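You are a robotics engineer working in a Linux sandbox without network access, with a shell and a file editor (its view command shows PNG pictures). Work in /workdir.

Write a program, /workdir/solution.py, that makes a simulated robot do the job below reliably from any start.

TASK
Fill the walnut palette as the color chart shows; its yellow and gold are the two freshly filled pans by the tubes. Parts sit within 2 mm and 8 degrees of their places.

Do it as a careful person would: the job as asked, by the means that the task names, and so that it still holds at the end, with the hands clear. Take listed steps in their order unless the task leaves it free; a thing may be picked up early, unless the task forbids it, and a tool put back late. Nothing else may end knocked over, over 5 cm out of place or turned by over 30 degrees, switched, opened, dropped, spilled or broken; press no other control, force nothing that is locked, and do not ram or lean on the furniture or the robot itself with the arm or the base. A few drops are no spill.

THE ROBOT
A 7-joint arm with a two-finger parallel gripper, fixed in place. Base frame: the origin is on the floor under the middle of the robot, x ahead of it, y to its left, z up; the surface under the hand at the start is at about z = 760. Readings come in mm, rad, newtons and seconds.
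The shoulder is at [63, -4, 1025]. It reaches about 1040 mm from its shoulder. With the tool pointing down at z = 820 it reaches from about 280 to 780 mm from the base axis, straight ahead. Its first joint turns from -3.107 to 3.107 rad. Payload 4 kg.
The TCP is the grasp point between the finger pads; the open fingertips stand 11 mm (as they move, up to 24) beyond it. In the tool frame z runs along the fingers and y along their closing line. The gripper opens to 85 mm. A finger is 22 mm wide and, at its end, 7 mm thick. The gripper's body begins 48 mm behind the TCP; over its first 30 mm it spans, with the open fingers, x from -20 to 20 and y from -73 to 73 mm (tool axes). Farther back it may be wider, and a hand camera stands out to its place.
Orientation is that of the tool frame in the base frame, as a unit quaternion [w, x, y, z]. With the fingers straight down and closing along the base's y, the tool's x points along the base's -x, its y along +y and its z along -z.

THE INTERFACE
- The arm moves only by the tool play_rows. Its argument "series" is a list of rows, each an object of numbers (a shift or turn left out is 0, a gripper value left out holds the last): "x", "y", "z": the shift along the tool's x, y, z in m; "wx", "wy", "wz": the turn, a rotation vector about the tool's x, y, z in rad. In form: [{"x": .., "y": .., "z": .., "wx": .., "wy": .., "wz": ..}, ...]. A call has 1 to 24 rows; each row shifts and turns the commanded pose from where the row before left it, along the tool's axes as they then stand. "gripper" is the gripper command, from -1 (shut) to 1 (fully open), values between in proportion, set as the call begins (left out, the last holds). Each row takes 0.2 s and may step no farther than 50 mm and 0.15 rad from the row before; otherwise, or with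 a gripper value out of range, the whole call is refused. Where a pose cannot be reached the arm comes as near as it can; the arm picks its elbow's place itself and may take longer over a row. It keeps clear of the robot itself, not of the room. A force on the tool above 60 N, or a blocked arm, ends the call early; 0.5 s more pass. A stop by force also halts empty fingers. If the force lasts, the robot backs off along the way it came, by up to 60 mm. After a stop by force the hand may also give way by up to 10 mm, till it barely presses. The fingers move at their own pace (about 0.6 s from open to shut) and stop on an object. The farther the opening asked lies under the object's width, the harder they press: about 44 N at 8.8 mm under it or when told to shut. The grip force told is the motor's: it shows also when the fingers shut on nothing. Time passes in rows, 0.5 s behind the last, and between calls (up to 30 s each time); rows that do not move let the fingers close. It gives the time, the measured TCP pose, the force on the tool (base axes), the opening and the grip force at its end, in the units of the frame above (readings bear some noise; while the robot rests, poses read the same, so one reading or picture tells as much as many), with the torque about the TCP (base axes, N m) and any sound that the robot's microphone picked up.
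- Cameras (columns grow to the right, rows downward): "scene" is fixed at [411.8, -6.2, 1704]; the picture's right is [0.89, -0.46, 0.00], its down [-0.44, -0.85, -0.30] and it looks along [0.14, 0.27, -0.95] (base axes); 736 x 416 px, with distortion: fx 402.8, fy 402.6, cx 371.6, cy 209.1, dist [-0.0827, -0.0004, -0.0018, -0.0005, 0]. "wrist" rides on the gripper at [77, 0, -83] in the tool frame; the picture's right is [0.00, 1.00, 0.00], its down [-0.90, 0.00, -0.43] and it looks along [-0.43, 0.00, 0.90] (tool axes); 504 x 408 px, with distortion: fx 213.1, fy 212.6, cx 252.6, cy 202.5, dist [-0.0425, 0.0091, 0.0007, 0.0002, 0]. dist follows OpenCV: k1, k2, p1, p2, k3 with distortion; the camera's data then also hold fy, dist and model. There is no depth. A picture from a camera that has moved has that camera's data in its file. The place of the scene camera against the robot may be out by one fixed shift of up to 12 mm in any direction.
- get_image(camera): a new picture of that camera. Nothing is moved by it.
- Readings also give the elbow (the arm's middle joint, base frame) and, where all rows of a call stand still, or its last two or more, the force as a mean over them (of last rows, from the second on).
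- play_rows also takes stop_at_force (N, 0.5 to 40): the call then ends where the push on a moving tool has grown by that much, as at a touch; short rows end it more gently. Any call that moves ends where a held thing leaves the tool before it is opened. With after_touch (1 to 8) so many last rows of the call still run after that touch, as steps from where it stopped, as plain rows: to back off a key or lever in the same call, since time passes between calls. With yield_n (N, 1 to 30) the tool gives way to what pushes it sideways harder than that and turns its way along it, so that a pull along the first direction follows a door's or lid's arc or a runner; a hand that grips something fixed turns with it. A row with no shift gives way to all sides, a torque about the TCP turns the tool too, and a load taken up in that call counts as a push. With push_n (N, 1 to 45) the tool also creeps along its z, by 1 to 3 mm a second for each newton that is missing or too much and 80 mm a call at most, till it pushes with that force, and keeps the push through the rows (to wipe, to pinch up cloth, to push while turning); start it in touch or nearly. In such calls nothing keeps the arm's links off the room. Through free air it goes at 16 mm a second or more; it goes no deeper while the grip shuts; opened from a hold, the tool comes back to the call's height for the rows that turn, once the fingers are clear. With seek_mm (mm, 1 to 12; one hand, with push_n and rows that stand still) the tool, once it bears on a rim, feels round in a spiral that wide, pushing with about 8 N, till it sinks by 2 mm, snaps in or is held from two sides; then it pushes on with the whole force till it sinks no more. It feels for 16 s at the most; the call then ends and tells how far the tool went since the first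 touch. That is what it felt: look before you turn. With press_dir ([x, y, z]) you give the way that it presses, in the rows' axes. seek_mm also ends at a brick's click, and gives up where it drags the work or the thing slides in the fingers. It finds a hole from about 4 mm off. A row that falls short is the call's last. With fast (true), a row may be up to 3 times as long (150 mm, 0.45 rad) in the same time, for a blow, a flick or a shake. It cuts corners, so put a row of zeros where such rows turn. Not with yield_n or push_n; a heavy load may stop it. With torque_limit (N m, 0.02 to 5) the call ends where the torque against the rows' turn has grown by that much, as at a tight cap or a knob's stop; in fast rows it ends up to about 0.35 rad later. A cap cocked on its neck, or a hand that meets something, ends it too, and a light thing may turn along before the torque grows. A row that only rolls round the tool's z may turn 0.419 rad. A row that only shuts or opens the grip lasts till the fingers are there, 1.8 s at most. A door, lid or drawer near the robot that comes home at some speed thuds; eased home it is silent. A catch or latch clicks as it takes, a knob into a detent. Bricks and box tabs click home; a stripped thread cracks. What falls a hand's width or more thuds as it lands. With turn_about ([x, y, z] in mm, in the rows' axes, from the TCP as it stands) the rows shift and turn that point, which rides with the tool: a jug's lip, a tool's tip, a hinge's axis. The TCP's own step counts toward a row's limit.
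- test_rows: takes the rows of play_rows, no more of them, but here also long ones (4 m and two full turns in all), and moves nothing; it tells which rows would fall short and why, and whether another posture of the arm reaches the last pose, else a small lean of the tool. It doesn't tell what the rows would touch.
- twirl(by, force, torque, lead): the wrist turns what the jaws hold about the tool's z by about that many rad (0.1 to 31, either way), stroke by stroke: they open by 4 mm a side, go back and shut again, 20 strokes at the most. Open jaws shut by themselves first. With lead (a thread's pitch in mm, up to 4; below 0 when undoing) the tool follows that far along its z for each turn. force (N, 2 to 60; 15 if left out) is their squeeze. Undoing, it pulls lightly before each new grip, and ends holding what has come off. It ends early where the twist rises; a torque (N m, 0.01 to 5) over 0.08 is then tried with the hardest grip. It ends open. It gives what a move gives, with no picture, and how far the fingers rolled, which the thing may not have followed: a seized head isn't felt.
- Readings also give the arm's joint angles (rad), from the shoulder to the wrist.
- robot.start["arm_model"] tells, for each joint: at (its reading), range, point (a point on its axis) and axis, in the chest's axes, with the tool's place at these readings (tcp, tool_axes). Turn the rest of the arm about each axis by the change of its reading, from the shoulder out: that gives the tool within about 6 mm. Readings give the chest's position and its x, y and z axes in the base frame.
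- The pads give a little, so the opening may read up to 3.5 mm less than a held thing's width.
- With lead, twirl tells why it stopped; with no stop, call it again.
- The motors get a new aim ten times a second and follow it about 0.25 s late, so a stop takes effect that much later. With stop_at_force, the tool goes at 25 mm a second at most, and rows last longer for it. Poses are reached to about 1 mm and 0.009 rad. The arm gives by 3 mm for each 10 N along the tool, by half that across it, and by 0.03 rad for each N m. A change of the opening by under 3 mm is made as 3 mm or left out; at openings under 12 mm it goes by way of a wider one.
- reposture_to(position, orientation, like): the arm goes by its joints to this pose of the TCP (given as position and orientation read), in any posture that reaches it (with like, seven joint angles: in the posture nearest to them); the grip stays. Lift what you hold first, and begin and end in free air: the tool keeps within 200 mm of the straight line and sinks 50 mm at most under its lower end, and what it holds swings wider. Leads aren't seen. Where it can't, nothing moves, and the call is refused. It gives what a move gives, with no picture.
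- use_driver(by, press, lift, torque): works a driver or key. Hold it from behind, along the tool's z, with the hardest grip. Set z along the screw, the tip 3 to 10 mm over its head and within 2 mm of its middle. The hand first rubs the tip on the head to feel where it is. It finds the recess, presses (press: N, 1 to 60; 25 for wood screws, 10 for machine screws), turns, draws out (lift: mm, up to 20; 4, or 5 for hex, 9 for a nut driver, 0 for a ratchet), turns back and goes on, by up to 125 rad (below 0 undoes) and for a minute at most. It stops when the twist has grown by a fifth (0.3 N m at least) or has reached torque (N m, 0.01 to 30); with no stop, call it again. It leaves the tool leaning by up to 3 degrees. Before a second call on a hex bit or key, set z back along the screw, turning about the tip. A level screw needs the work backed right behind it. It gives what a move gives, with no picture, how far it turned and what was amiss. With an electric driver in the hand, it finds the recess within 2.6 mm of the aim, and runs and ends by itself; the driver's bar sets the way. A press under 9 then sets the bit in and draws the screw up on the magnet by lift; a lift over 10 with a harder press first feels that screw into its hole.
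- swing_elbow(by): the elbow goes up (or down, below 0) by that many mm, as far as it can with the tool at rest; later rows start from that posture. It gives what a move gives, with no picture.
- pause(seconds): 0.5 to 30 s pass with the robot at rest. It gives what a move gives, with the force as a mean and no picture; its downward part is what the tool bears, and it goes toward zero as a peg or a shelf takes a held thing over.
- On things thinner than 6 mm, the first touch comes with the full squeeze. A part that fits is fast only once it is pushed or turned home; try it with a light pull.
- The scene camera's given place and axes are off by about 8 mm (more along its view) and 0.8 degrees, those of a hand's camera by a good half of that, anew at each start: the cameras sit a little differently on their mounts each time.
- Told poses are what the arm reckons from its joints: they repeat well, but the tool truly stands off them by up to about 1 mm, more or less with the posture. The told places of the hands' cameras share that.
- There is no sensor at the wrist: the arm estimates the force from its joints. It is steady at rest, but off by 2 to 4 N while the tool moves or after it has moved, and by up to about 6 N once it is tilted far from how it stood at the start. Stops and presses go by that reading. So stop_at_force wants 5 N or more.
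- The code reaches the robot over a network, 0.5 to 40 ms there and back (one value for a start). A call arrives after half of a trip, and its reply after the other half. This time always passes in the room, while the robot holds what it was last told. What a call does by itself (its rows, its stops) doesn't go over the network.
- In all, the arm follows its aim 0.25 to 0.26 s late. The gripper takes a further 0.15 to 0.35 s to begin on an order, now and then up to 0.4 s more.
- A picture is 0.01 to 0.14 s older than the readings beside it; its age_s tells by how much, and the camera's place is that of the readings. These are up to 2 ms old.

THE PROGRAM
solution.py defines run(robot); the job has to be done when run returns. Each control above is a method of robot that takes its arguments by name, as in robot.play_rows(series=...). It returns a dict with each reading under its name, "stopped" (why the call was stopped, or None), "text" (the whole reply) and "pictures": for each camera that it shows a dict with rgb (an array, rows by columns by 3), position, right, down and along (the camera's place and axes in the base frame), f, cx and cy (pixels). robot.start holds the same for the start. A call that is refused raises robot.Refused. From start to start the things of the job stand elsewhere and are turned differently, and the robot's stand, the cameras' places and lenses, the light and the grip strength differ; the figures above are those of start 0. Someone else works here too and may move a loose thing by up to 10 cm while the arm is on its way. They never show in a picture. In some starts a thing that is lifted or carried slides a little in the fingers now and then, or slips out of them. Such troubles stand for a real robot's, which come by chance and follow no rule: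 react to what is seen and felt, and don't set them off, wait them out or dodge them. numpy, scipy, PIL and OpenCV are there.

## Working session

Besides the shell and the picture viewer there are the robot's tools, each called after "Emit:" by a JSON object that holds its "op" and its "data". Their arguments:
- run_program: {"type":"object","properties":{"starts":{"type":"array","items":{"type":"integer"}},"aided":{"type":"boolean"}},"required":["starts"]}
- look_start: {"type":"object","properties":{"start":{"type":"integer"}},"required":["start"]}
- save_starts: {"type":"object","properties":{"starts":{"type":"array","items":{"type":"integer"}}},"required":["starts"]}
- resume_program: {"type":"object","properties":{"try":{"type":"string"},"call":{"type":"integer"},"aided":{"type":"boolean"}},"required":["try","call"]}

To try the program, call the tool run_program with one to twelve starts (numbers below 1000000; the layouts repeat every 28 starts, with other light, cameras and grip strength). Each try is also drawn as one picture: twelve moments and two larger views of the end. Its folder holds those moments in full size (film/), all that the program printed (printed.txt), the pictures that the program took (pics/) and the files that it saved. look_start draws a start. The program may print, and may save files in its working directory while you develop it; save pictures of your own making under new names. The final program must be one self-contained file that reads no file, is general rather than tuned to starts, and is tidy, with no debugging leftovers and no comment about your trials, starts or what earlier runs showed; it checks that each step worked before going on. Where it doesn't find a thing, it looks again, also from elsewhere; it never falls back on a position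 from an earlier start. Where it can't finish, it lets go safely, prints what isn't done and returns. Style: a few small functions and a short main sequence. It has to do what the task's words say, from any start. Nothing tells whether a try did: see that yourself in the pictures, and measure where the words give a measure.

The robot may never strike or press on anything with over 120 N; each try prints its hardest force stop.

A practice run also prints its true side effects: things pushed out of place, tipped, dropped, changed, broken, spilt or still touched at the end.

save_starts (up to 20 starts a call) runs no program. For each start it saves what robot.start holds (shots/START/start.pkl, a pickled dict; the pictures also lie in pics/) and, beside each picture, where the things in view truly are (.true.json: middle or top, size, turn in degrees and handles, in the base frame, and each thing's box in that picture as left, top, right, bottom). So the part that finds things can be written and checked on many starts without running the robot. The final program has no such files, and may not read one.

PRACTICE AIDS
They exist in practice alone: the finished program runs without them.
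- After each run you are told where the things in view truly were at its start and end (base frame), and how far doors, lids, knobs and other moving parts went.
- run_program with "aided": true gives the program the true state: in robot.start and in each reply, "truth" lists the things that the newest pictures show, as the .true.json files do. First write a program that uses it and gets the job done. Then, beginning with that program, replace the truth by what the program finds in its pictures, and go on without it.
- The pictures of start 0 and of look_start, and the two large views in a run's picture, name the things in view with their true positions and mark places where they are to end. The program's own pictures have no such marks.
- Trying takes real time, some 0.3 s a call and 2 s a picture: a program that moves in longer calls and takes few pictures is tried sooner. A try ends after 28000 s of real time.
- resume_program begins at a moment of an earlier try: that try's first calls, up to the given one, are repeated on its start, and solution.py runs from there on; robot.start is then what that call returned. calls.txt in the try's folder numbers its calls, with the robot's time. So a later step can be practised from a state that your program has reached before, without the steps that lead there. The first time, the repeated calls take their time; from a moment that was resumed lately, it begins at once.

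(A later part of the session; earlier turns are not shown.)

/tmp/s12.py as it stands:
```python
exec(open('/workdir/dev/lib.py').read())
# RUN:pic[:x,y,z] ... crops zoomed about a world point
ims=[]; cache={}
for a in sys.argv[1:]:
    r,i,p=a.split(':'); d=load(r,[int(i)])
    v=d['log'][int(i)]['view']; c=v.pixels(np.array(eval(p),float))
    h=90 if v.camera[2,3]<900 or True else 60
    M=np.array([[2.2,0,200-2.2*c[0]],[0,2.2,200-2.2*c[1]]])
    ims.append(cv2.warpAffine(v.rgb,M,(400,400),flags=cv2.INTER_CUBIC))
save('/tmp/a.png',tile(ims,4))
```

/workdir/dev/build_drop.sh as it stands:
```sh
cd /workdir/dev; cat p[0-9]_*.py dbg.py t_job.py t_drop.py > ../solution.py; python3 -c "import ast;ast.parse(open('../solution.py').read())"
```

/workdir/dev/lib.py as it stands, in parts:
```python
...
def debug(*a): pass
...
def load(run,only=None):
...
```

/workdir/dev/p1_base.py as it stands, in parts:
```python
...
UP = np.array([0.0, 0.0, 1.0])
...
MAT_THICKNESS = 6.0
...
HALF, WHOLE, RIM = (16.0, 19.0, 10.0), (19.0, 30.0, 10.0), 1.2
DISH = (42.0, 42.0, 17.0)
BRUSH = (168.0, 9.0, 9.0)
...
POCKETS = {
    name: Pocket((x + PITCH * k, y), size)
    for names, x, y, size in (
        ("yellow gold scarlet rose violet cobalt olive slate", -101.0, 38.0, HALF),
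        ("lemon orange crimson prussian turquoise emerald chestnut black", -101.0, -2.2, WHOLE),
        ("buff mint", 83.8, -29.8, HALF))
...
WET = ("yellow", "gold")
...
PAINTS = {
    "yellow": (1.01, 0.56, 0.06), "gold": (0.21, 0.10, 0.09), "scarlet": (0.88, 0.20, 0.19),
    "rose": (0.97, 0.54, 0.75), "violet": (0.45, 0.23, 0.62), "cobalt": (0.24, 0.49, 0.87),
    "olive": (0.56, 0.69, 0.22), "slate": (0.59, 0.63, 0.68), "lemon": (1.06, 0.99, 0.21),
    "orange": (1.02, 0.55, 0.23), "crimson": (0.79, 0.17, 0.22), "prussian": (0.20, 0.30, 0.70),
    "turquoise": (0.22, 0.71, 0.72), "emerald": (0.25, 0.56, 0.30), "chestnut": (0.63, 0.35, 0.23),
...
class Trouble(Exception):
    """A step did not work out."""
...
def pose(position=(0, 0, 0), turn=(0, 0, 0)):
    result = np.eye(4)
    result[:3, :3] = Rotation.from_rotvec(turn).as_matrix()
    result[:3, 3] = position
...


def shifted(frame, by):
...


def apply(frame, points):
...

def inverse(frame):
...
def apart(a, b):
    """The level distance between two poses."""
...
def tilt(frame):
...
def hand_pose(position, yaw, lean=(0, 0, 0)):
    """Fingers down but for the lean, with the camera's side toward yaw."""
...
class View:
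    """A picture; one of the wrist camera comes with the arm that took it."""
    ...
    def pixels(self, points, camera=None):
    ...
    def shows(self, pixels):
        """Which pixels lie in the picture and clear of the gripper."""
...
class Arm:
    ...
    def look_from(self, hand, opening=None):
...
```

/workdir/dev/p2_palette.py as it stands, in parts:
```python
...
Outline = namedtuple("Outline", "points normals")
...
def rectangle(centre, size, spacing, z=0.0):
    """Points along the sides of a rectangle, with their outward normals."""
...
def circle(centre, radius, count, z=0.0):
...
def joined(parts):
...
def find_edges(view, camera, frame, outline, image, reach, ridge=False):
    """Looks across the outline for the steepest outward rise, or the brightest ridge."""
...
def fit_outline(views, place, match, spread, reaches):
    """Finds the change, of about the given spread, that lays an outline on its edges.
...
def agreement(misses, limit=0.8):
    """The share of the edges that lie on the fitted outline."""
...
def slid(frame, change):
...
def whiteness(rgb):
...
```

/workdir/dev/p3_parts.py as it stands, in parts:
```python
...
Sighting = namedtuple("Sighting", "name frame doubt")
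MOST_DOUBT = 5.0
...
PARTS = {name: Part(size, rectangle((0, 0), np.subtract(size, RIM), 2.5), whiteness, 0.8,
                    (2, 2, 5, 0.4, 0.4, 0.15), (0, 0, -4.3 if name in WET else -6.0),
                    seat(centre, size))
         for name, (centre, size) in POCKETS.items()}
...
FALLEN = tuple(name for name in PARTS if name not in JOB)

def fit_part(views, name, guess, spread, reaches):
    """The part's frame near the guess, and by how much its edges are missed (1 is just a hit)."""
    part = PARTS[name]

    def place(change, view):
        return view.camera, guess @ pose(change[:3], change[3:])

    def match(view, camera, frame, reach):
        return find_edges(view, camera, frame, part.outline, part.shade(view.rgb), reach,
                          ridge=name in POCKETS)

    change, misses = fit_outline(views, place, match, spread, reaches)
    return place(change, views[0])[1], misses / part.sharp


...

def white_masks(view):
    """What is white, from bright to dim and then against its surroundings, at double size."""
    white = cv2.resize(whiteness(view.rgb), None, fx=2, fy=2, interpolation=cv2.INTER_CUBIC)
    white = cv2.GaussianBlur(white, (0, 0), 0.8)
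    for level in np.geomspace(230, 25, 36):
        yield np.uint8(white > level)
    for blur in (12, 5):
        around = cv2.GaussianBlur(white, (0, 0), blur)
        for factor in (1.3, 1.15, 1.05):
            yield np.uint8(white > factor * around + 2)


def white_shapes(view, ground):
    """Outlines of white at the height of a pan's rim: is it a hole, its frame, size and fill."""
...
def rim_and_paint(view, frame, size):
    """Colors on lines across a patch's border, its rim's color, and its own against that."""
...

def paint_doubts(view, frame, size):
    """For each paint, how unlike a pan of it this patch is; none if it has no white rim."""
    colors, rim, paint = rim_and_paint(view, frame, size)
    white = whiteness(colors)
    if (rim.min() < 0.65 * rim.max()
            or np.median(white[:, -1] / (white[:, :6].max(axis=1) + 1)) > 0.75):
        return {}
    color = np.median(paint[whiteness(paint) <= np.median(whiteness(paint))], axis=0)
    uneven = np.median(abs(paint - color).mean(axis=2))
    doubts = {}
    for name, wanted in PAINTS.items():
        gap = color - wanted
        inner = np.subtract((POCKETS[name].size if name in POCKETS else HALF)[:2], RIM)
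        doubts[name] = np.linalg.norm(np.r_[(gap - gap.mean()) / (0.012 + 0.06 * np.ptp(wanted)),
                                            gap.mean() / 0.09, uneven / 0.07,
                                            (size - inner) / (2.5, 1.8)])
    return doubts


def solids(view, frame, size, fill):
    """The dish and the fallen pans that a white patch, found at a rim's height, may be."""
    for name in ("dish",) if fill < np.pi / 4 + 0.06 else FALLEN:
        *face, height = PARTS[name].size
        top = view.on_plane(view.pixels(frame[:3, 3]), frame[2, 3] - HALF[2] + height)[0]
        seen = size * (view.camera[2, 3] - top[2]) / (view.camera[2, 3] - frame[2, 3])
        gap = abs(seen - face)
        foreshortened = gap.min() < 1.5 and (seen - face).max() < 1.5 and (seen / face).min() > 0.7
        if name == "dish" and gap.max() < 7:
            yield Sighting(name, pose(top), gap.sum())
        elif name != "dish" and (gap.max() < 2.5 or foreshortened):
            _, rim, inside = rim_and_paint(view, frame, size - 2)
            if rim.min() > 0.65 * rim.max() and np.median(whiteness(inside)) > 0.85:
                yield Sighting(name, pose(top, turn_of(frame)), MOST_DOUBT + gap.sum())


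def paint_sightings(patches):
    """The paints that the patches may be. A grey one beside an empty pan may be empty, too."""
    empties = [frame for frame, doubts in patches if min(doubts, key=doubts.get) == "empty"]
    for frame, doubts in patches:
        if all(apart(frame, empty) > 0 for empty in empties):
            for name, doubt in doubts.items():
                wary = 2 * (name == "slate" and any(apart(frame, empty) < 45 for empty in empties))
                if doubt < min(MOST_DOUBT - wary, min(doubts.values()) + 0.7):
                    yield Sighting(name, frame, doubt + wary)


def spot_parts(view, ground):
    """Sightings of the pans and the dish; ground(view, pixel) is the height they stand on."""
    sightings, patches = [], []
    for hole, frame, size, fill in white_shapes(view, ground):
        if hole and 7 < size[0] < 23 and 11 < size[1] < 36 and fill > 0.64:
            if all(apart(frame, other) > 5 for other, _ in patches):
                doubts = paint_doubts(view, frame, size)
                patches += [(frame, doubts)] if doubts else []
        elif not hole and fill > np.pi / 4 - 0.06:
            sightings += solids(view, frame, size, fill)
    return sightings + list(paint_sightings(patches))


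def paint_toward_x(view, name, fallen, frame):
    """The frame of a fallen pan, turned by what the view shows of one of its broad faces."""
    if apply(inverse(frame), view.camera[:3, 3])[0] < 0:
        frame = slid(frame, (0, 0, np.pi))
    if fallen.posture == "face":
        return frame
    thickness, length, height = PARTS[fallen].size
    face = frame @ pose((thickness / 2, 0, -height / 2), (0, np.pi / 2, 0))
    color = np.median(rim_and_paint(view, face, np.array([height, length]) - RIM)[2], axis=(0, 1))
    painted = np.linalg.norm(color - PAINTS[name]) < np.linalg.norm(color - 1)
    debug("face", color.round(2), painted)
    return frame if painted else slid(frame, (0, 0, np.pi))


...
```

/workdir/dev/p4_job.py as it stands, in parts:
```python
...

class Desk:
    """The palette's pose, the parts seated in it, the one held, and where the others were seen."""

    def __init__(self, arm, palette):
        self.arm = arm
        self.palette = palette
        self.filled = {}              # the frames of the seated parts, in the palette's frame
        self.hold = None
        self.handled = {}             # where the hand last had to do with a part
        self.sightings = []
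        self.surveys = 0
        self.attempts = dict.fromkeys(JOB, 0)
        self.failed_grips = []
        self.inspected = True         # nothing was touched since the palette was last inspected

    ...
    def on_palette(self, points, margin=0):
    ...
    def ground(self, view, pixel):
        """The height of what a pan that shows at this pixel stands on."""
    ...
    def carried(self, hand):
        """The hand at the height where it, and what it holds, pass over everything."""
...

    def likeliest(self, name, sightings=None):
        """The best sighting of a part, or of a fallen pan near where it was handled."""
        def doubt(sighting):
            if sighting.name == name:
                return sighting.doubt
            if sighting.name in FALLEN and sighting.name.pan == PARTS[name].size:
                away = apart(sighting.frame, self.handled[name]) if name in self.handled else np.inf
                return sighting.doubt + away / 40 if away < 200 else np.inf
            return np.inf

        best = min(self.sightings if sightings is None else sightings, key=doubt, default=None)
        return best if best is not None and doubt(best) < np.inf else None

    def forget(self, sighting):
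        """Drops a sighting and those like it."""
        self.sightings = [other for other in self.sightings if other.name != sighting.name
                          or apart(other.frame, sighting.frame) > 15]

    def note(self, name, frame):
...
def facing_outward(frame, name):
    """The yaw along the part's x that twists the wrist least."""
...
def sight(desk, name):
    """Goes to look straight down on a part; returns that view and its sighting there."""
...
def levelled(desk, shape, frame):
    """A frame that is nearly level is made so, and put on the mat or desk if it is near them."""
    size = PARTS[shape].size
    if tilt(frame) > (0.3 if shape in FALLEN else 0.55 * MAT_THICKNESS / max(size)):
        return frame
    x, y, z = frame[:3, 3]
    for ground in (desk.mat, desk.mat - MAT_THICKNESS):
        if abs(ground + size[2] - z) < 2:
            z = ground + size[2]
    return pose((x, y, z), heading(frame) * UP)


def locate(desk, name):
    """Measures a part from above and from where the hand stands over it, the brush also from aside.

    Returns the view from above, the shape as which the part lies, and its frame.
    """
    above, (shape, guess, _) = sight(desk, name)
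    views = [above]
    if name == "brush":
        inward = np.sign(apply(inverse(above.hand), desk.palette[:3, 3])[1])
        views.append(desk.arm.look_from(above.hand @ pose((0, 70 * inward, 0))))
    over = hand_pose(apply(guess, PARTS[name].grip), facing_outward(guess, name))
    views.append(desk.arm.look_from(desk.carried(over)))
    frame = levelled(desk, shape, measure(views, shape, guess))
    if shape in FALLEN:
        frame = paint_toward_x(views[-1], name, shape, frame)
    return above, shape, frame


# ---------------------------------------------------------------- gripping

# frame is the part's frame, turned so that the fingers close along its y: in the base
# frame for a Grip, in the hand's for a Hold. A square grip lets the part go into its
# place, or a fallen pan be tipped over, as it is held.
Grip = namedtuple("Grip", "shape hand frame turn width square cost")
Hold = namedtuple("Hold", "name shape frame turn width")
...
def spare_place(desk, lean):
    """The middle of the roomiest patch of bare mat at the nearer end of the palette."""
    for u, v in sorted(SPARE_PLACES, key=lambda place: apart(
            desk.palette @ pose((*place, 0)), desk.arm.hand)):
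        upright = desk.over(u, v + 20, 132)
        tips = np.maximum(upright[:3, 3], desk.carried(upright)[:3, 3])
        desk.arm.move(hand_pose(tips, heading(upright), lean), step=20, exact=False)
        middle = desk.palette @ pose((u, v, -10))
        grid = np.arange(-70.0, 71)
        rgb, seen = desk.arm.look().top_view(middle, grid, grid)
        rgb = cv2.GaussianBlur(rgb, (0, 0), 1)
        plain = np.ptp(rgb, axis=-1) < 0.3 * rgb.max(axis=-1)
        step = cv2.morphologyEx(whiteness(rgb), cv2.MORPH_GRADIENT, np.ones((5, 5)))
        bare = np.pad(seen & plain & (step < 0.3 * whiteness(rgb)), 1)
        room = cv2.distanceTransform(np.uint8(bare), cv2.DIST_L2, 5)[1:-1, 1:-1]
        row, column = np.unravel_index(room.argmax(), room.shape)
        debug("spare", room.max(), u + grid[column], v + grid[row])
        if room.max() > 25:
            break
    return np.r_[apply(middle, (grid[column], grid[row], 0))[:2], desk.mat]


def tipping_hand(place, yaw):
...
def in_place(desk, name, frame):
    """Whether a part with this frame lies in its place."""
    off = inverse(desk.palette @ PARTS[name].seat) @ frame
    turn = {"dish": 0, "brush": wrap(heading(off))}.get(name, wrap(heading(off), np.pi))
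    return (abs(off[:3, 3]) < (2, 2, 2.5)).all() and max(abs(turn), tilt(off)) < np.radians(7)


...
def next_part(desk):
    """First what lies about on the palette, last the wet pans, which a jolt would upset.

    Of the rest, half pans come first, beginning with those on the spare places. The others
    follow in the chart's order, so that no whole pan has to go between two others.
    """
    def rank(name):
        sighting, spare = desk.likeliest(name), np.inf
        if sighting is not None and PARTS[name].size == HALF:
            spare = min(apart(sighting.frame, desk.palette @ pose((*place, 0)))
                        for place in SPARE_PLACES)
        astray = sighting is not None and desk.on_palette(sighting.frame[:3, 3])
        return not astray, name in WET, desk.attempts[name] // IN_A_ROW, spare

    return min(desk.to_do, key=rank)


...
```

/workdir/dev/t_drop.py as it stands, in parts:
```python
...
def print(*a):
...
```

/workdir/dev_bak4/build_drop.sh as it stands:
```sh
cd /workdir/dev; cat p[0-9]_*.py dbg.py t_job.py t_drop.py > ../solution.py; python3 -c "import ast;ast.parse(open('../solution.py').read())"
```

View /tmp/a.png

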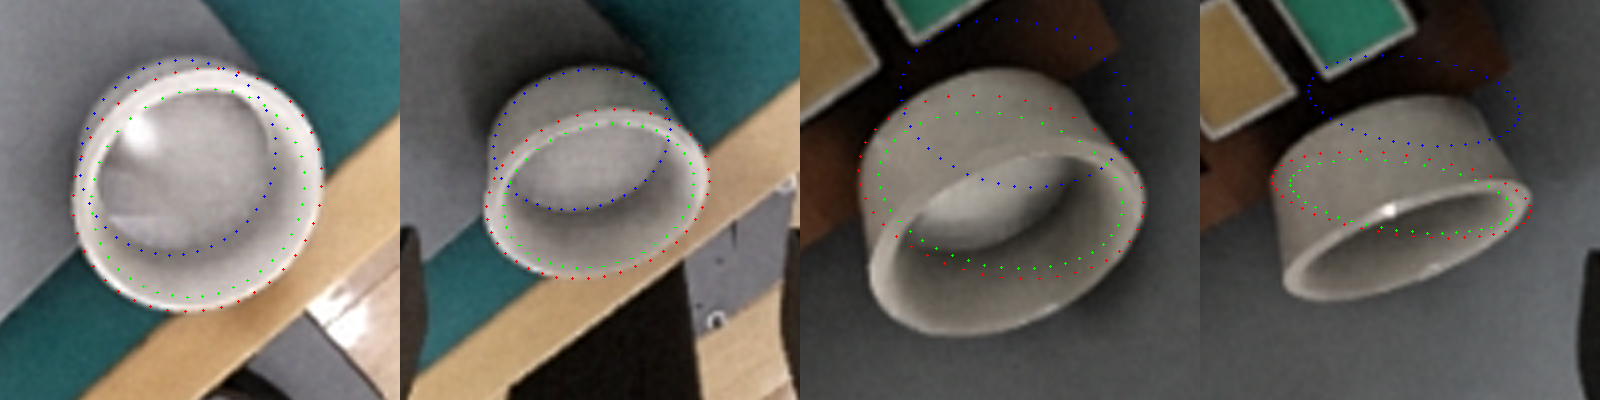

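```bash
cd /workdir/dev; python3 - <<'E'
s=open('p3_parts.py').read()
old=s[s.index('def fit_part('):s.index('def white_masks')]
new='''def silhouette(part, eye):
    """The outline of a solid's top, but of its foot where that stands out as the eye sees it."""
    top, normals = part.outline
    foot = top - part.size[2] * UP - DISH_TAPER * (part.size == DISH) * normals
    projected = eye + (foot - eye) * eye[2] / (eye[2] + part.size[2])
    stands_out = ((projected - top) * normals).sum(axis=1, keepdims=True) > 0
    return Outline(np.where(stands_out, foot, top), normals)


def fit_part(views, name, guess, spread, reaches):
    """The part's frame near the guess, and by how much its edges are missed (1 is just a hit).

    While the reach is wide, a pan's paint and a solid's silhouette tell its top from its walls.
    """
    part = PARTS[name]
    shades = {view: part.shade(view.rgb) for view in views}

    def place(change, view):
        return view.camera, guess @ pose(change[:3], change[3:])

    def match(view, camera, frame, reach):
        outlines = [(part.outline, name in POCKETS)]
        if reach >= 2 and name in POCKETS:
            outlines.append((rectangle((0, 0), np.subtract(part.size, 2 * RIM + 0.4), 2.5), False))
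        elif reach >= 2 and name != "brush":
            outlines = [(silhouette(part, apply(inverse(frame), camera[:3, 3])), False)]
        return joined([find_edges(view, camera, frame, outline, shades[view], reach, ridge)
                       for outline, ridge in outlines])

    change, misses = fit_outline(views, place, match, spread, reaches)
    return place(change, views[0])[1], misses / part.sharp


def misfit(misses):
    """From 0, where all edges are hit exactly, to 1, where none is hit."""
    return np.minimum(misses, 1).mean() if len(misses) else 1.0


def measure(views, name, guesses):
    """The part's frame that fits the views best, and the share of its edges that agree."""
    part = PARTS[name]
    fits = [fit_part(views, name, guess, part.spread, (5, 4, 2.5, 2)) for guess in guesses]
    frame, rough = min(fits, key=lambda fit: misfit(fit[1]))
    frame, misses = fit_part(views, name, frame, part.spread, (1.5, 1.5 * part.sharp))
    debug("measure", name, frame[:3, 3].round(1), np.degrees(tilt(frame)).round(1), round(agreement(misses, 1), 2), len(guesses), round(agreement(rough, 1), 2))
    return frame, agreement(misses, 1), agreement(rough, 1)


def level_guesses(name, guess):
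    """A half pan may be guessed a quarter turn off."""
    return [guess] + [slid(guess, (0, 0, np.pi / 2))] * (PARTS[name].size == HALF)


def slanting_guesses(name, guess):
    """Frames of a part that may lie higher or lower than guessed, and lean on something."""
    middle = pose(-PARTS[name].size[2] / 2 * UP)
    leans = [0 * UP, *0.6 * circle((0, 0), 1, 8 if name == "dish" else 4).normals]
    return [shifted(guess, rise * UP) @ middle @ pose(turn=lean) @ pose(turn=turn * UP) @ inverse(middle)
            for rise in (-2.5, 6) for lean in leans for turn in (0, np.pi / 2)[:1 + (name != "dish")]]


'''
s=s.replace(old,new)
open('p3_parts.py','w').write(s)
s=open('p1_base.py').read()
s=s.replace("DISH = (42.0, 42.0, 17.0)","DISH, DISH_TAPER = (42.0, 42.0, 17.0), 3.0")
open('p1_base.py','w').write(s)
E
cat > /tmp/x3.py <<'E'
import os; os.environ['OMP_NUM_THREADS']='1'
exec(open('/workdir/dev/lib.py').read())
from multiprocessing import Pool
def mk(d): v=View.__new__(View); v.__dict__.update(d); return v
def job(f):
    c=pickle.load(open(f,'rb')); vs=[mk(v) for v in c['views']]; name=c['name']
    shape=name if c['shape']==name else eval(c['shape'])
    desk=Desk(None,c['palette'])
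    ss=[s for s in spot_parts(vs[0],desk.ground) if s.name==shape and np.linalg.norm(s.frame[:2,3]-c['p'][:2])<20]
    if not ss: print(f,'nosight'); return
    g=min(ss,key=lambda s:s.doubt).frame; t=time.time(); part=PARTS[shape]
    tr=c['truth'][0] if c['truth'] and shape==name else None
    out=f"{f[11:-8].replace('_start','_')} {name} {'F'*(shape!=name)} {len(vs)} old {c['tilt']:.0f} {c['share']} true {tr and tr['tilt']}"; bad=[]
    for G in (level_guesses,slanting_guesses):
        fr,a,b=measure(vs,shape,G(shape,g))
        e=np.linalg.norm(apply(fr,(0,0,-5))-tr['centre']) if tr else -1
        bad.append(bool(tr and (e>2.5 or abs(np.degrees(tilt(fr))-tr['tilt'])>8)))
        out+=f" | {np.degrees(tilt(fr)):.0f} e {e:.1f} ag {a:.2f} {b:.2f}"+' BAD'*bad[-1]
    if any(bad) or not tr or min(a,b)<0.9: print(out,flush=True)
    return bad
fs=sorted(glob.glob('/tmp/cases/'+(sys.argv[1] if sys.argv[1:] else '*')))
fs=[f for f in fs if not ('036_start2005' in f and 240<int(f[-7:-4])<570) and not ('036_start2004' in f and 265<int(f[-7:-4]))]
with Pool(2) as p: print(np.sum([r for r in p.map(job,fs,1) if r],0))
E
time python3 /tmp/x3.py | cut -c1-220
```

```text
030_43_094 dish  2 old 13 0.92 true None | 25 e -1.0 ag 0.66 0.65 | 13 e -1.0 ag 0.94 0.81
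030_48_047 violet  2 old 10 0.88 true 17 | 10 e 1.4 ag 0.90 0.91 | 10 e 1.4 ag 0.90 0.92
030_51_091 dish  2 old 13 0.94 true None | 14 e -1.0 ag 0.93 0.82 | 13 e -1.0 ag 0.93 0.95
030_52_123 gold  2 old 5 0.9 true 16 | 5 e 1.5 ag 0.92 0.89 BAD | 6 e 1.6 ag 0.88 0.88 BAD
030_54_116 dish  2 old 13 0.99 true None | 12 e -1.0 ag 0.99 0.95 | 12 e -1.0 ag 0.99 0.97
030_72_024 buff F 2 old 13 0.94 true None | 7 e -1.0 ag 1.00 1.00 | 7 e -1.0 ag 1.00 1.00
035_1017_045 olive  2 old 19 0.9 true 24 | 20 e 0.7 ag 0.90 0.95 | 20 e 0.7 ag 0.90 0.95
035_1017_089 dish  2 old 31 0.7 true None | 18 e -1.0 ag 1.00 0.95 | 18 e -1.0 ag 1.00 0.95
035_1017_106 dish  2 old 18 1.0 true None | 17 e -1.0 ag 1.00 0.95 | 18 e -1.0 ag 1.00 0.95
035_654321_020 buff  2 old 3 0.96 true None | 3 e -1.0 ag 0.96 0.97 | 3 e -1.0 ag 0.96 0.97
035_888001_168 dish  2 old 17 1.0 true None | 17 e -1.0 ag 1.00 0.88 | 17 e -1.0 ag 1.00 0.97
035_999999_024 slate  2 old 12 0.85 true 0 | 8 e 1.8 ag 0.83 0.68 BAD | 25 e 5.6 ag 0.77 0.72 BAD
035_888001_186 buff  2 old 14 0.83 true None | 25 e -1.0 ag 0.98 0.98 | 25 e -1.0 ag 0.98 0.98
036_2001_210 dish  2 old 13 0.99 true None | 13 e -1.0 ag 0.99 0.94 | 13 e -1.0 ag 0.99 0.94
036_2002_137 violet  2 old 43 0.88 true 14 | 44 e 7.9 ag 0.88 0.88 BAD | 12 e 1.1 ag 1.00 1.00
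036_2002_144 violet  2 old 16 0.88 true 0 | 16 e 7.2 ag 0.85 0.63 BAD | 0 e 0.7 ag 1.00 1.00
036_2004_044 mint  2 old 33 1.0 true None | 33 e -1.0 ag 1.00 0.98 | 33 e -1.0 ag 1.00 0.98
036_2004_071 slate  2 old 24 0.77 true 28 | 26 e 0.6 ag 0.90 0.92 | 26 e 0.6 ag 0.90 0.93
036_2004_202 turquoise  2 old 29 0.81 true 0 | 29 e 6.2 ag 0.83 0.71 BAD | 1 e 1.0 ag 1.00 1.00
036_2004_209 turquoise  2 old 28 0.92 true 0 | 28 e 7.3 ag 0.88 0.71 BAD | 0 e 0.9 ag 1.00 1.00
036_2004_216 turquoise  2 old 21 0.74 true 0 | 21 e 11.4 ag 0.72 0.57 BAD | 1 e 1.0 ag 1.00 0.98
036_2004_230 mint  2 old 28 0.62 true None | 29 e -1.0 ag 0.65 0.51 | 38 e -1.0 ag 0.71 0.54
036_2004_237 buff  2 old 12 0.88 true None | 13 e -1.0 ag 0.90 0.70 | 40 e -1.0 ag 0.83 0.71
036_2004_262 turquoise  2 old 29 0.85 true 0 | 29 e 6.3 ag 0.86 0.76 BAD | 1 e 1.5 ag 1.00 1.00
036_2005_217 dish  2 old 14 0.5 true None | 34 e -1.0 ag 0.71 0.76 | 40 e -1.0 ag 1.00 1.00
036_2005_234 dish  2 old 14 0.45 true None | 33 e -1.0 ag 0.59 0.64 | 41 e -1.0 ag 1.00 0.99
036_2005_571 yellow  2 old 5 0.92 true 0 | 4 e 0.7 ag 0.92 0.91 | 5 e 0.7 ag 0.92 0.88
036_2005_592 gold F 2 old 30 1.0 true None | 27 e -1.0 ag 1.00 0.90 | 28 e -1.0 ag 1.00 1.00
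036_2006_166 chestnut  2 old 7 0.75 true 14 | 7 e 3.1 ag 0.81 0.71 BAD | 15 e 1.6 ag 1.00 1.00
036_2006_182 dish  2 old 13 0.95 true None | 13 e -1.0 ag 0.96 0.99 | 13 e -1.0 ag 0.96 0.99
[9 2]
real	1m54.715s
user	3m39.775s
sys	0m1.093s
```

```bash
cd /workdir; python3 /tmp/s12.py 035_start999999:24:359,-53,776 035_start999999:25:359,-53,776 036_start2004:230:401,-256,787 036_start2004:231:401,-256,787  030_start52:123:528,357,790 030_start52:124:528,357,790 030_start48:47:761,139,773 030_start48:48:761,139,773
```

```text
(no output)
```

View /tmp/a.png

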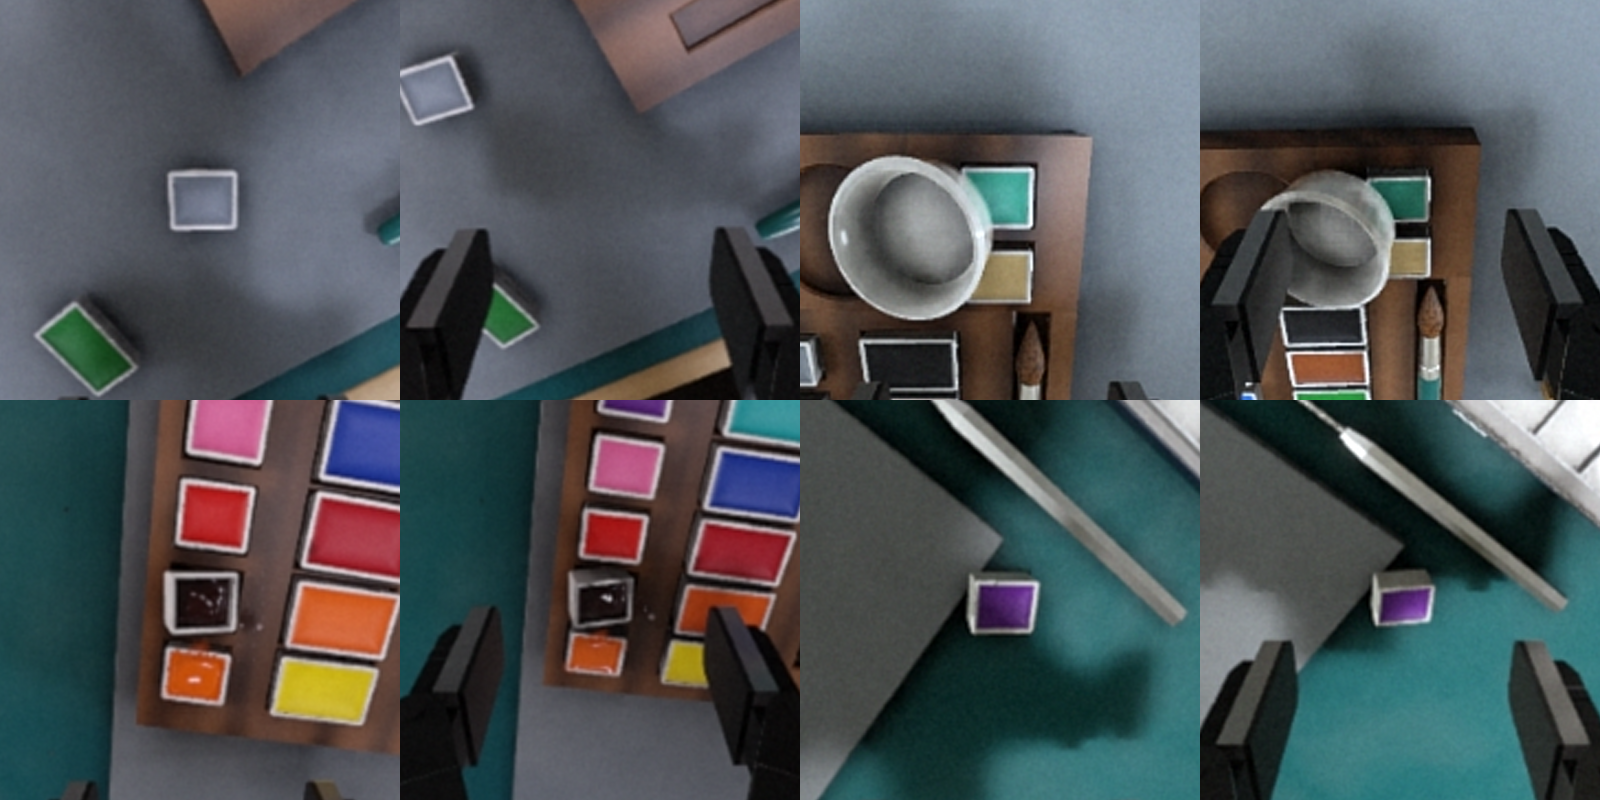

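```bash
cd /workdir; cat > /tmp/x5.py <<'E'
exec(open('/workdir/dev/lib.py').read())
run,name=sys.argv[1:3]; P=np.array(eval(sys.argv[3]),float); ii=eval(sys.argv[4])
d=load(run,set(ii)); desk=Desk(None,d['palette'])
for i in ii:
    v=d['log'][i]['view']
    if v.hand is None or not v.shows(v.pixels(P)): continue
    out=[]
    for hole,frame,size,fill in white_shapes(v,desk.ground):
        if np.linalg.norm(v.pixels(frame[:3,3])-v.pixels(P))<16 and hole:
            dd=paint_doubts(v,frame,size)
            out.append((size.round().tolist(),round(fill,2),dd and round(dd[name],1),dd and min(dd,key=dd.get)))
    ss=[(s.name,round(s.doubt,1)) for s in spot_parts(v,desk.ground) if np.linalg.norm(v.pixels(s.frame[:3,3])-v.pixels(P))<16]
    print(i,(v.camera[:3,3]-P).round(),len(out),out[:1],out[len(out)//2:][:1],sorted(ss,key=lambda s:s[1])[:2])
E
python3 /tmp/x5.py 036_start2005 black 602,135,784 'range(153,184)' | sed 's/np.float[0-9]*//g'; grep -v "follow\|seated\|brush" runs/035_start888001/debug.txt | grep -i buff | head -20
```

```text
153 [-46. 133. 168.] 8 [([4.0, 19.0], (0.68), {}, {})] [([3.0, 16.0], (0.72), {}, {})] []
155 [-75. 168. 127.] 0 [] [] []
156 [-29. 123. 127.] 2 [([7.0, 11.0], (0.74), {}, {})] [([9.0, 16.0], (0.82), (11.6), 'slate')] []
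157 [ 16.  76. 127.] 21 [([13.0, 28.0], (0.62), {}, {})] [([12.0, 26.0], (0.62), {}, {})] []
158 [-37.  69. 127.] 20 [([8.0, 20.0], (0.77), {}, {})] [([6.0, 19.0], (0.79), {}, {})] [(Fallen(pan=(16.0, 19.0, 10.0), posture='side'), (5.6)), (Fallen(pan=(16.0, 19.0, 10.0), posture='side'), (5.7))]
159 [  5.  -4. 128.] 25 [([20.0, 21.0], (0.91), (4.7), 'empty')] [([19.0, 20.0], (0.91), (5.2), 'empty')] []
160 [-47. 134. 166.] 5 [([3.0, 18.0], (0.72), {}, {})] [([3.0, 17.0], (0.69), {}, {})] []
162 [-165.   17.  182.] 0 [] [] []
164 [144. -71. 181.] 25 [([19.0, 40.0], (0.86), (6.7), 'black')] [([18.0, 39.0], (0.86), (5.7), 'black')] []
165 [-52. 129. 183.] 14 [([5.0, 20.0], (0.74), {}, {})] [([4.0, 17.0], (0.77), {}, {})] []
168 [ 34. 215. 181.] 4 [([13.0, 24.0], (0.57), {}, {})] [([10.0, 23.0], (0.47), {}, {})] []
170 [-72. 112. 279.] 24 [([10.0, 19.0], (0.84), {}, {})] [([8.0, 17.0], (0.84), {}, {})] [(Fallen(pan=(16.0, 19.0, 10.0), posture='side'), (6.4)), (Fallen(pan=(16.0, 19.0, 10.0), posture='end'), (7.6))]
171 [-46. 132. 167.] 7 [([4.0, 18.0], (0.71), {}, {})] [([3.0, 16.0], (0.74), {}, {})] []
175 [102. -29. 148.] 23 [([19.0, 37.0], (0.82), (5.0), 'black')] [([18.0, 37.0], (0.82), (4.6), 'black')] [('black', (4.4))]
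176 [-54. 127. 147.] 2 [([7.0, 8.0], (0.7), {}, {})] [([9.0, 15.0], (0.85), (11.9), 'slate')] [(Fallen(pan=(16.0, 19.0, 10.0), posture='face'), (8.1)), (Fallen(pan=(19.0, 30.0, 10.0), posture='end'), (8.7))]
180 [168.  79. 147.] 0 [] [] []
181 [-71. 110. 278.] 24 [([11.0, 18.0], (0.84), {}, {})] [([9.0, 17.0], (0.81), {}, {})] [(Fallen(pan=(16.0, 19.0, 10.0), posture='side'), (6.2)), (Fallen(pan=(16.0, 19.0, 10.0), posture='end'), (7.1))]
182 [ 13.  19. 126.] 25 [([20.0, 22.0], (0.8), (4.2), 'empty')] [([19.0, 21.0], (0.81), (4.9), 'empty')] []
183 [  3.   2. 126.] 24 [([20.0, 20.0], (0.9), (5.0), 'empty')] [([19.0, 20.0], (0.91), (5.4), 'empty')] []
[62 p20] sight buff ('buff', (1.0), array([ 1., -0.]))
[64 p21] measure buff [243.  399.1 775.8] 6.8 1.0 48
[64 p21] grip buff 0.0 [-0. -0. -6.] True 3 0
[71 p21] TROUBLE buff a move fell short (stopped in row 8: the held thing left the tool; the commanded pose is now the measured one)
[87 p27] sight buff None
[723 p186] sight buff ('buff', (2.8), array([ 2., -1.]))
[725 p187] measure buff [385.  249.9 788.1] 14.1 0.83 48
[725 p187] grip buff 4.7 [-0. -0. -6.] False 13 2
[741 p189] sight buff ('buff', (2.4), array([2., 4.]))
[743 p190] measure buff [501.4 163.8 776.2] 4.8 1.0 48
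[743 p190] grip buff 3.1 [-0.  0. -6.] True 2 0
[752 p191] drift buff -0.54 0.6 5 true []
[755 p191] insert buff [0.  0.1 0.2] 0.7 [ 2.  2. -2.]
```

```bash
cd /workdir; for f in $(grep -l "measure brush.* 0\.[0-7][0-9]* [0-9]*$" runs/03[0256]_*/debug.txt); do echo $f; grep "measure brush\|grip brush\|DROP brush\|TROUBLE brush\|insert brush" $f | cut -c1-120; done
```

```text
runs/035_start888001/debug.txt
[501 p128] measure brush [282.1 245.6 782. ] 2.0 1.0 84
[501 p128] grip brush 3.1 [12.   0.  -7.5] True 3 0
[513 p129] insert brush [-0.1  0.2 -2.5] 5.9 [-2.  0.  5.]
[520 p130] insert brush [ 0.   0.4 -2.7] 6.1 [-0.  1.  6.]
[521 p130] TROUBLE brush it does not go into its place
[547 p139] measure brush [214.  456.2 774.2] 2.5 0.88 88
[547 p139] grip brush 3.1 [12.  -0.  -7.5] True 1 0
[559 p140] insert brush [ 0.1  0.1 -1.3] 5.0 [0. 0. 2.]
[564 p141] TROUBLE brush it is not seen in its place
[584 p149] measure brush [334.3 288.1 791.2] 2.6 0.95 84
[584 p149] grip brush 3.1 [12.  -0.  -7.5] True 3 0
[596 p150] insert brush [-0.1 -0.1 -0.9] 5.3 [ 0. -0.  6.]
[601 p151] TROUBLE brush it is not seen in its place
[621 p159] measure brush [335.7 287.8 791.1] 2.2 0.96 84
[621 p159] grip brush 3.1 [12.  -0.  -7.5] True 3 0
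[633 p160] insert brush [ 0.3 -0.3 -1.8] 5.7 [0. 1. 6.]
[640 p161] insert brush [ 0.   0.4 -1.8] 5.7 [ 0. -3.  5.]
[641 p161] TROUBLE brush it does not go into its place
[766 p195] measure brush [225.4 464.4 778.7] 3.8 0.69 84
[766 p195] TROUBLE brush its outline is not clear
[786 p203] measure brush [549.4 237.2 770.1] 1.2 0.61 96
[786 p203] TROUBLE brush its outline is not clear
[828 p222] measure brush [224.2 463.4 778.2] 2.7 0.76 84
[828 p222] grip brush 3.1 [12.  -0.  -7.5] True 1 0
[833 p222] TROUBLE brush the fingers did not close on it
[853 p230] measure brush [231.9 460.8 786.9] 0.9 0.5 84
[853 p230] TROUBLE brush its outline is not clear
[895 p249] measure brush [225.4 453.  775. ] 2.1 0.85 88
[895 p249] grip brush 3.1 [12.   0.  -7.5] True 1 0
[906 p250] insert brush [ 0.  -0.1  0.1] 3.9 [2. 2. 3.]
runs/036_start2004/debug.txt
[685 p172] measure brush [ 323.1 -124.8  782.7] 0.0 0.97 92
[685 p172] grip brush 0.0 [-12.    0.   -7.5] True 2 0
[693 p172] DROP brush [-29. -41.  19.]
[693 p172] TROUBLE brush DROP
[713 p180] measure brush [ 393.9 -119.   767.3] 10.9 0.26 92
[713 p180] TROUBLE brush its outline is not clear
[755 p199] measure brush [ 340.5 -129.9  776.2] 0.0 0.95 92
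[755 p199] grip brush 0.0 [-12.    0.   -7.5] True 2 0
[767 p200] insert brush [-0.2  0.3 -0.1] 3.9 [-0.  1.  1.]
```

```bash
cd /workdir/dev; python3 - <<'E'
s=open('p3_parts.py').read()
s=s.replace('''    debug("measure", name, frame[:3, 3].round(1), np.degrees(tilt(frame)).round(1), round(agreement(misses, 1), 2), len(guesses), round(agreement(rough, 1), 2))
    return frame, agreement(misses, 1), agreement(rough, 1)
''','''    debug("measure", name, frame[:3, 3].round(1), np.degrees(tilt(frame)).round(1), round(min(agreement(misses, 1), agreement(rough, 1)), 2), len(guesses))
    return frame, min(agreement(rough, 1), agreement(misses, 1))
''')
s=s.replace('''    middle = pose(-PARTS[name].size[2] / 2 * UP)
    leans = [0 * UP, *0.6 * circle((0, 0), 1, 8 if name == "dish" else 4).normals]
    return [shifted(guess, rise * UP) @ middle @ pose(turn=lean) @ pose(turn=turn * UP) @ inverse(middle)
            for rise in (-2.5, 6) for lean in leans for turn in (0, np.pi / 2)[:1 + (name != "dish")]]
''','''    half = PARTS[name].size[2] / 2 * UP
    leans = [0 * UP, *0.6 * circle((0, 0), 1, 4).normals]
    return [guess @ pose(rise * UP - half, turn * UP) @ pose(turn=lean) @ pose(half)
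            for rise in (-2.5, 6) for lean in leans
            for turn in (0, np.pi / 4 if name == "dish" else np.pi / 2)]
''')
old=s[s.index('def paint_doubts('):s.index('def solids(')]
new='''def paint_doubts(view, frame, size):
    """For each paint, how unlike it this patch is in color; none if it has no white rim."""
    colors, rim, paint = rim_and_paint(view, frame, size)
    white = whiteness(colors)
    if (rim.min() < 0.65 * rim.max()
            or np.median(white[:, -1] / (white[:, :6].max(axis=1) + 1)) > 0.75):
        return {}
    color = np.median(paint[whiteness(paint) <= np.median(whiteness(paint))], axis=0)
    uneven = np.median(abs(paint - color).mean(axis=2))
    doubts = {}
    for name, wanted in PAINTS.items():
        gap = color - wanted
        doubts[name] = np.linalg.norm(np.r_[(gap - gap.mean()) / (0.012 + 0.06 * np.ptp(wanted)),
                                            gap.mean() / 0.09, uneven / 0.07])
    return doubts


def pan_doubts(paints, size):
    """For each paint, how unlike a level pan of it a patch is in color and size."""
    def gap(name):
        return size + RIM - (POCKETS[name].size if name in POCKETS else HALF)[:2]

    return {name: np.linalg.norm(np.r_[doubt, gap(name) / (2.5, 1.8)])
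            for name, doubt in paints.items()}


'''
s=s.replace(old,new)
s=s.replace("yield Sighting(name, pose(top), gap.sum())","yield Sighting(name, pose(top), gap.sum() / 3)")
old=s[s.index('def paint_sightings('):s.index('def paint_toward_x(')]
new='''def paint_sightings(patches):
    """The paints that the patches may be. A grey one beside an empty pan may be empty, too.

    A patch that is no level pan may be a slanting one, which is a doubtful sighting.
    """
    empties = [frame for frame, _, doubts in patches if min(doubts, key=doubts.get) == "empty"]
    for frame, paints, doubts in patches:
        gap = min([apart(frame, empty) for empty in empties], default=np.inf)
        for name, doubt in doubts.items():
            wary = 2 * (name == "slate" and gap < 45)
            if gap > 0 and doubt < min(MOST_DOUBT - wary, min(doubts.values()) + 0.7):
                yield Sighting(name, frame, doubt + wary)
            elif min(doubts.values()) > 3 > paints[name] and not wary:
                yield Sighting(name, frame, MOST_DOUBT + paints[name])


def spot_parts(view, ground):
    """Sightings of the pans and the dish; ground(view, pixel) is the height they stand on."""
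    sightings, patches = [], []
    for hole, frame, size, fill in white_shapes(view, ground):
        if hole and 7 < size[0] < 23 and 11 < size[1] < 36 and fill > 0.64:
            if all(apart(frame, patch[0]) > 5 for patch in patches):
                paints = paint_doubts(view, frame, size)
                patches += [(frame, paints, pan_doubts(paints, size))] if paints else []
        elif not hole and fill > np.pi / 4 - 0.06:
            sightings += solids(view, frame, size, fill)
    return sightings + list(paint_sightings(patches))


'''
s=s.replace(old,new)
s=s.replace('''def paint_toward_x(view, name, fallen, frame):
    """The frame of a fallen pan, turned by what the view shows of one of its broad faces."""
''','''def paint_toward_x(views, name, fallen, frame):
    """The frame of a fallen pan, turned by what the best view shows of one of its broad faces."""
    view = max(views, key=lambda view: abs(apply(inverse(frame), view.camera[:3, 3])[0]))
''')
open('p3_parts.py','w').write(s)

s=open('p4_job.py').read()
s=s.replace('''        self.failed_grips = []
''','''        self.failed_sightings, self.failed_grips = [], []
''')
old=s[s.index('    def likeliest('):s.index('    def forget(')]
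new='''    def likeliest(self, name, sightings=None):
        """The best sighting of a part. Doubtful ones count only near where it was handled."""
        def doubt(sighting):
            fallen = sighting.name in FALLEN and sighting.name.pan == PARTS[name].size
            if sighting.name != name and not fallen:
                return np.inf
            total = sighting.doubt + sum(alike(sighting, other) for other in self.failed_sightings)
            if sighting.doubt < MOST_DOUBT:
                return total
            away = apart(sighting.frame, self.handled[name]) if name in self.handled else np.inf
            return total + away / 40 if away < 200 else np.inf

        best = min(self.sightings if sightings is None else sightings, key=doubt, default=None)
        return best if best is not None and doubt(best) < np.inf else None

'''
s=s.replace(old,new)
s=s.replace('''        """Drops a sighting and those like it."""
        self.sightings = [other for other in self.sightings if other.name != sighting.name
                          or apart(other.frame, sighting.frame) > 15]
''','''        self.sightings = [other for other in self.sightings if not alike(sighting, other)]
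''')
s=s.replace('''class Desk:''','''def alike(a, b):
    return a.name == b.name and apart(a.frame, b.frame) < 15


class Desk:''')
old=s[s.index('def locate('):s.index('# ---------------------------------------------------------------- gripping')]
new='''def locate(desk, name):
    """Measures a part from above, from where the hand stands over it and, if need be, from aside.

    Returns the view from above, the shape as which the part lies, and its frame.
    """
    above, sighting = sight(desk, name)
    views, shape, guess = [above], sighting.name, sighting.frame
    if name == "brush":
        inward = np.sign(apply(inverse(above.hand), desk.palette[:3, 3])[1])
        views.append(desk.arm.look_from(above.hand @ pose((0, 70 * inward, 0))))
    over = hand_pose(apply(guess, PARTS[name].grip), facing_outward(guess, name))
    views.append(desk.arm.look_from(desk.carried(over)))
    frame, share = measure(views, shape, level_guesses(shape, guess))
    if share < 0.93 and name != "brush":
        views += [desk.arm.look_from(above.hand @ pose((0, side, 0))) for side in (-50, 50)]
        frame, share = measure(views, shape, [frame] + slanting_guesses(shape, guess))
    if share < 0.75:
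        desk.failed_sightings.append(sighting)
        raise Trouble("its outline is not clear")
    frame = levelled(desk, shape, frame)
    return above, shape, paint_toward_x(views, name, shape, frame) if shape in FALLEN else frame


'''
s=s.replace(old,new)
s=s.replace('''        if room.max() > 25:
            break
''','''        if room.max() > 25:
            break
    if desk.hold.name == "brush":  # it takes the mat's whole depth
        row = len(grid) // 2
''')
s=s.replace('''    """First what lies about on the palette, last the wet pans, which a jolt would upset.
''','''    """First what lies about on the palette, last the wet pans, which a jolt would upset.
''')
s=s.replace('''        astray = sighting is not None and desk.on_palette(sighting.frame[:3, 3])
        return not astray, name in WET,''','''        astray = sighting is not None and desk.on_palette(sighting.frame[:3, 3])
        near_home = astray and apart(sighting.frame, desk.palette @ PARTS[name].seat) < 3
        return not astray, near_home, name in WET,''')
open('p4_job.py','w').write(s)
E
sed -i 's/fr,a,b=measure(vs,shape,G(shape,g))/fr,a=measure(vs,shape,G(shape,g)); b=a/; s/ {b:.2f}//' /tmp/x3.py; python3 /tmp/x3.py '036*' | tail -22; python3 - <<'E'
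exec(open('/workdir/dev/lib.py').read())
d=load('036_start2005',{159,182,183}); desk=Desk(None,d['palette'])
for i in (159,182,183): print([(s.name,round(s.doubt,1),s.frame[:2,3].round()) for s in spot_parts(d['log'][i]['view'],desk.ground) if s.doubt>=5 and s.name not in FALLEN])
E
```

```text
036_2001_210 dish  2 old 13 0.99 true None | 13 e -1.0 ag 0.94 | 13 e -1.0 ag 0.92
036_2002_137 violet  2 old 43 0.88 true 14 | 44 e 7.9 ag 0.88 BAD | 12 e 1.1 ag 1.00
036_2002_144 violet  2 old 16 0.88 true 0 | 16 e 7.2 ag 0.63 BAD | 0 e 0.7 ag 1.00
036_2004_044 mint  2 old 33 1.0 true None | 33 e -1.0 ag 0.98 | 33 e -1.0 ag 0.98
036_2004_071 slate  2 old 24 0.77 true 28 | 26 e 0.6 ag 0.90 | 26 e 0.6 ag 0.90
036_2004_202 turquoise  2 old 29 0.81 true 0 | 29 e 6.2 ag 0.71 BAD | 1 e 1.0 ag 1.00
036_2004_209 turquoise  2 old 28 0.92 true 0 | 28 e 7.3 ag 0.71 BAD | 0 e 0.9 ag 1.00
036_2004_216 turquoise  2 old 21 0.74 true 0 | 21 e 11.4 ag 0.57 BAD | 1 e 1.0 ag 0.98
036_2004_230 mint  2 old 28 0.62 true None | 29 e -1.0 ag 0.51 | 38 e -1.0 ag 0.54
036_2004_237 buff  2 old 12 0.88 true None | 13 e -1.0 ag 0.70 | 40 e -1.0 ag 0.71
036_2004_262 turquoise  2 old 29 0.85 true 0 | 29 e 6.3 ag 0.76 BAD | 1 e 1.5 ag 1.00
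036_2005_217 dish  2 old 14 0.5 true None | 34 e -1.0 ag 0.71 | 40 e -1.0 ag 1.00
036_2005_234 dish  2 old 14 0.45 true None | 33 e -1.0 ag 0.59 | 41 e -1.0 ag 0.99
036_2005_571 yellow  2 old 5 0.92 true 0 | 4 e 0.7 ag 0.91 | 5 e 0.7 ag 0.88
036_2005_592 gold F 2 old 30 1.0 true None | 27 e -1.0 ag 0.90 | 28 e -1.0 ag 1.00
036_2006_166 chestnut  2 old 7 0.75 true 14 | 7 e 3.1 ag 0.71 BAD | 15 e 1.6 ag 1.00
036_2006_182 dish  2 old 13 0.95 true None | 13 e -1.0 ag 0.96 | 13 e -1.0 ag 0.96
[7 0]
[('black', np.float64(6.9), array([604., 133.])), ('empty', np.float64(7.0), array([604., 133.]))]
[('black', np.float64(6.7), array([603., 131.])), ('empty', np.float64(6.9), array([603., 131.]))]
[('black', np.float64(6.7), array([604., 133.])), ('empty', np.float64(7.0), array([604., 133.]))]
```

```bash
cd /workdir/dev; python3 - <<'E'
s=open('p4_job.py').read()
s=s.replace('''    if tilt(frame) > (0.3 if shape in FALLEN else 0.55 * MAT_THICKNESS / max(size)):
        return frame
''','''    rise = 2.0 if desk.on_palette(frame[:3, 3]) else 0.55 * MAT_THICKNESS
    if tilt(frame) > (0.3 if shape in FALLEN else rise / max(size)):
        return frame
''')
s=s.replace("(abs(off[:3, 3]) < (2, 2, 2.5)).all()","(abs(off[:3, 3]) < 2).all()")
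open('p4_job.py','w').write(s)
E
sh build_drop.sh
```

```text
(no output)
```

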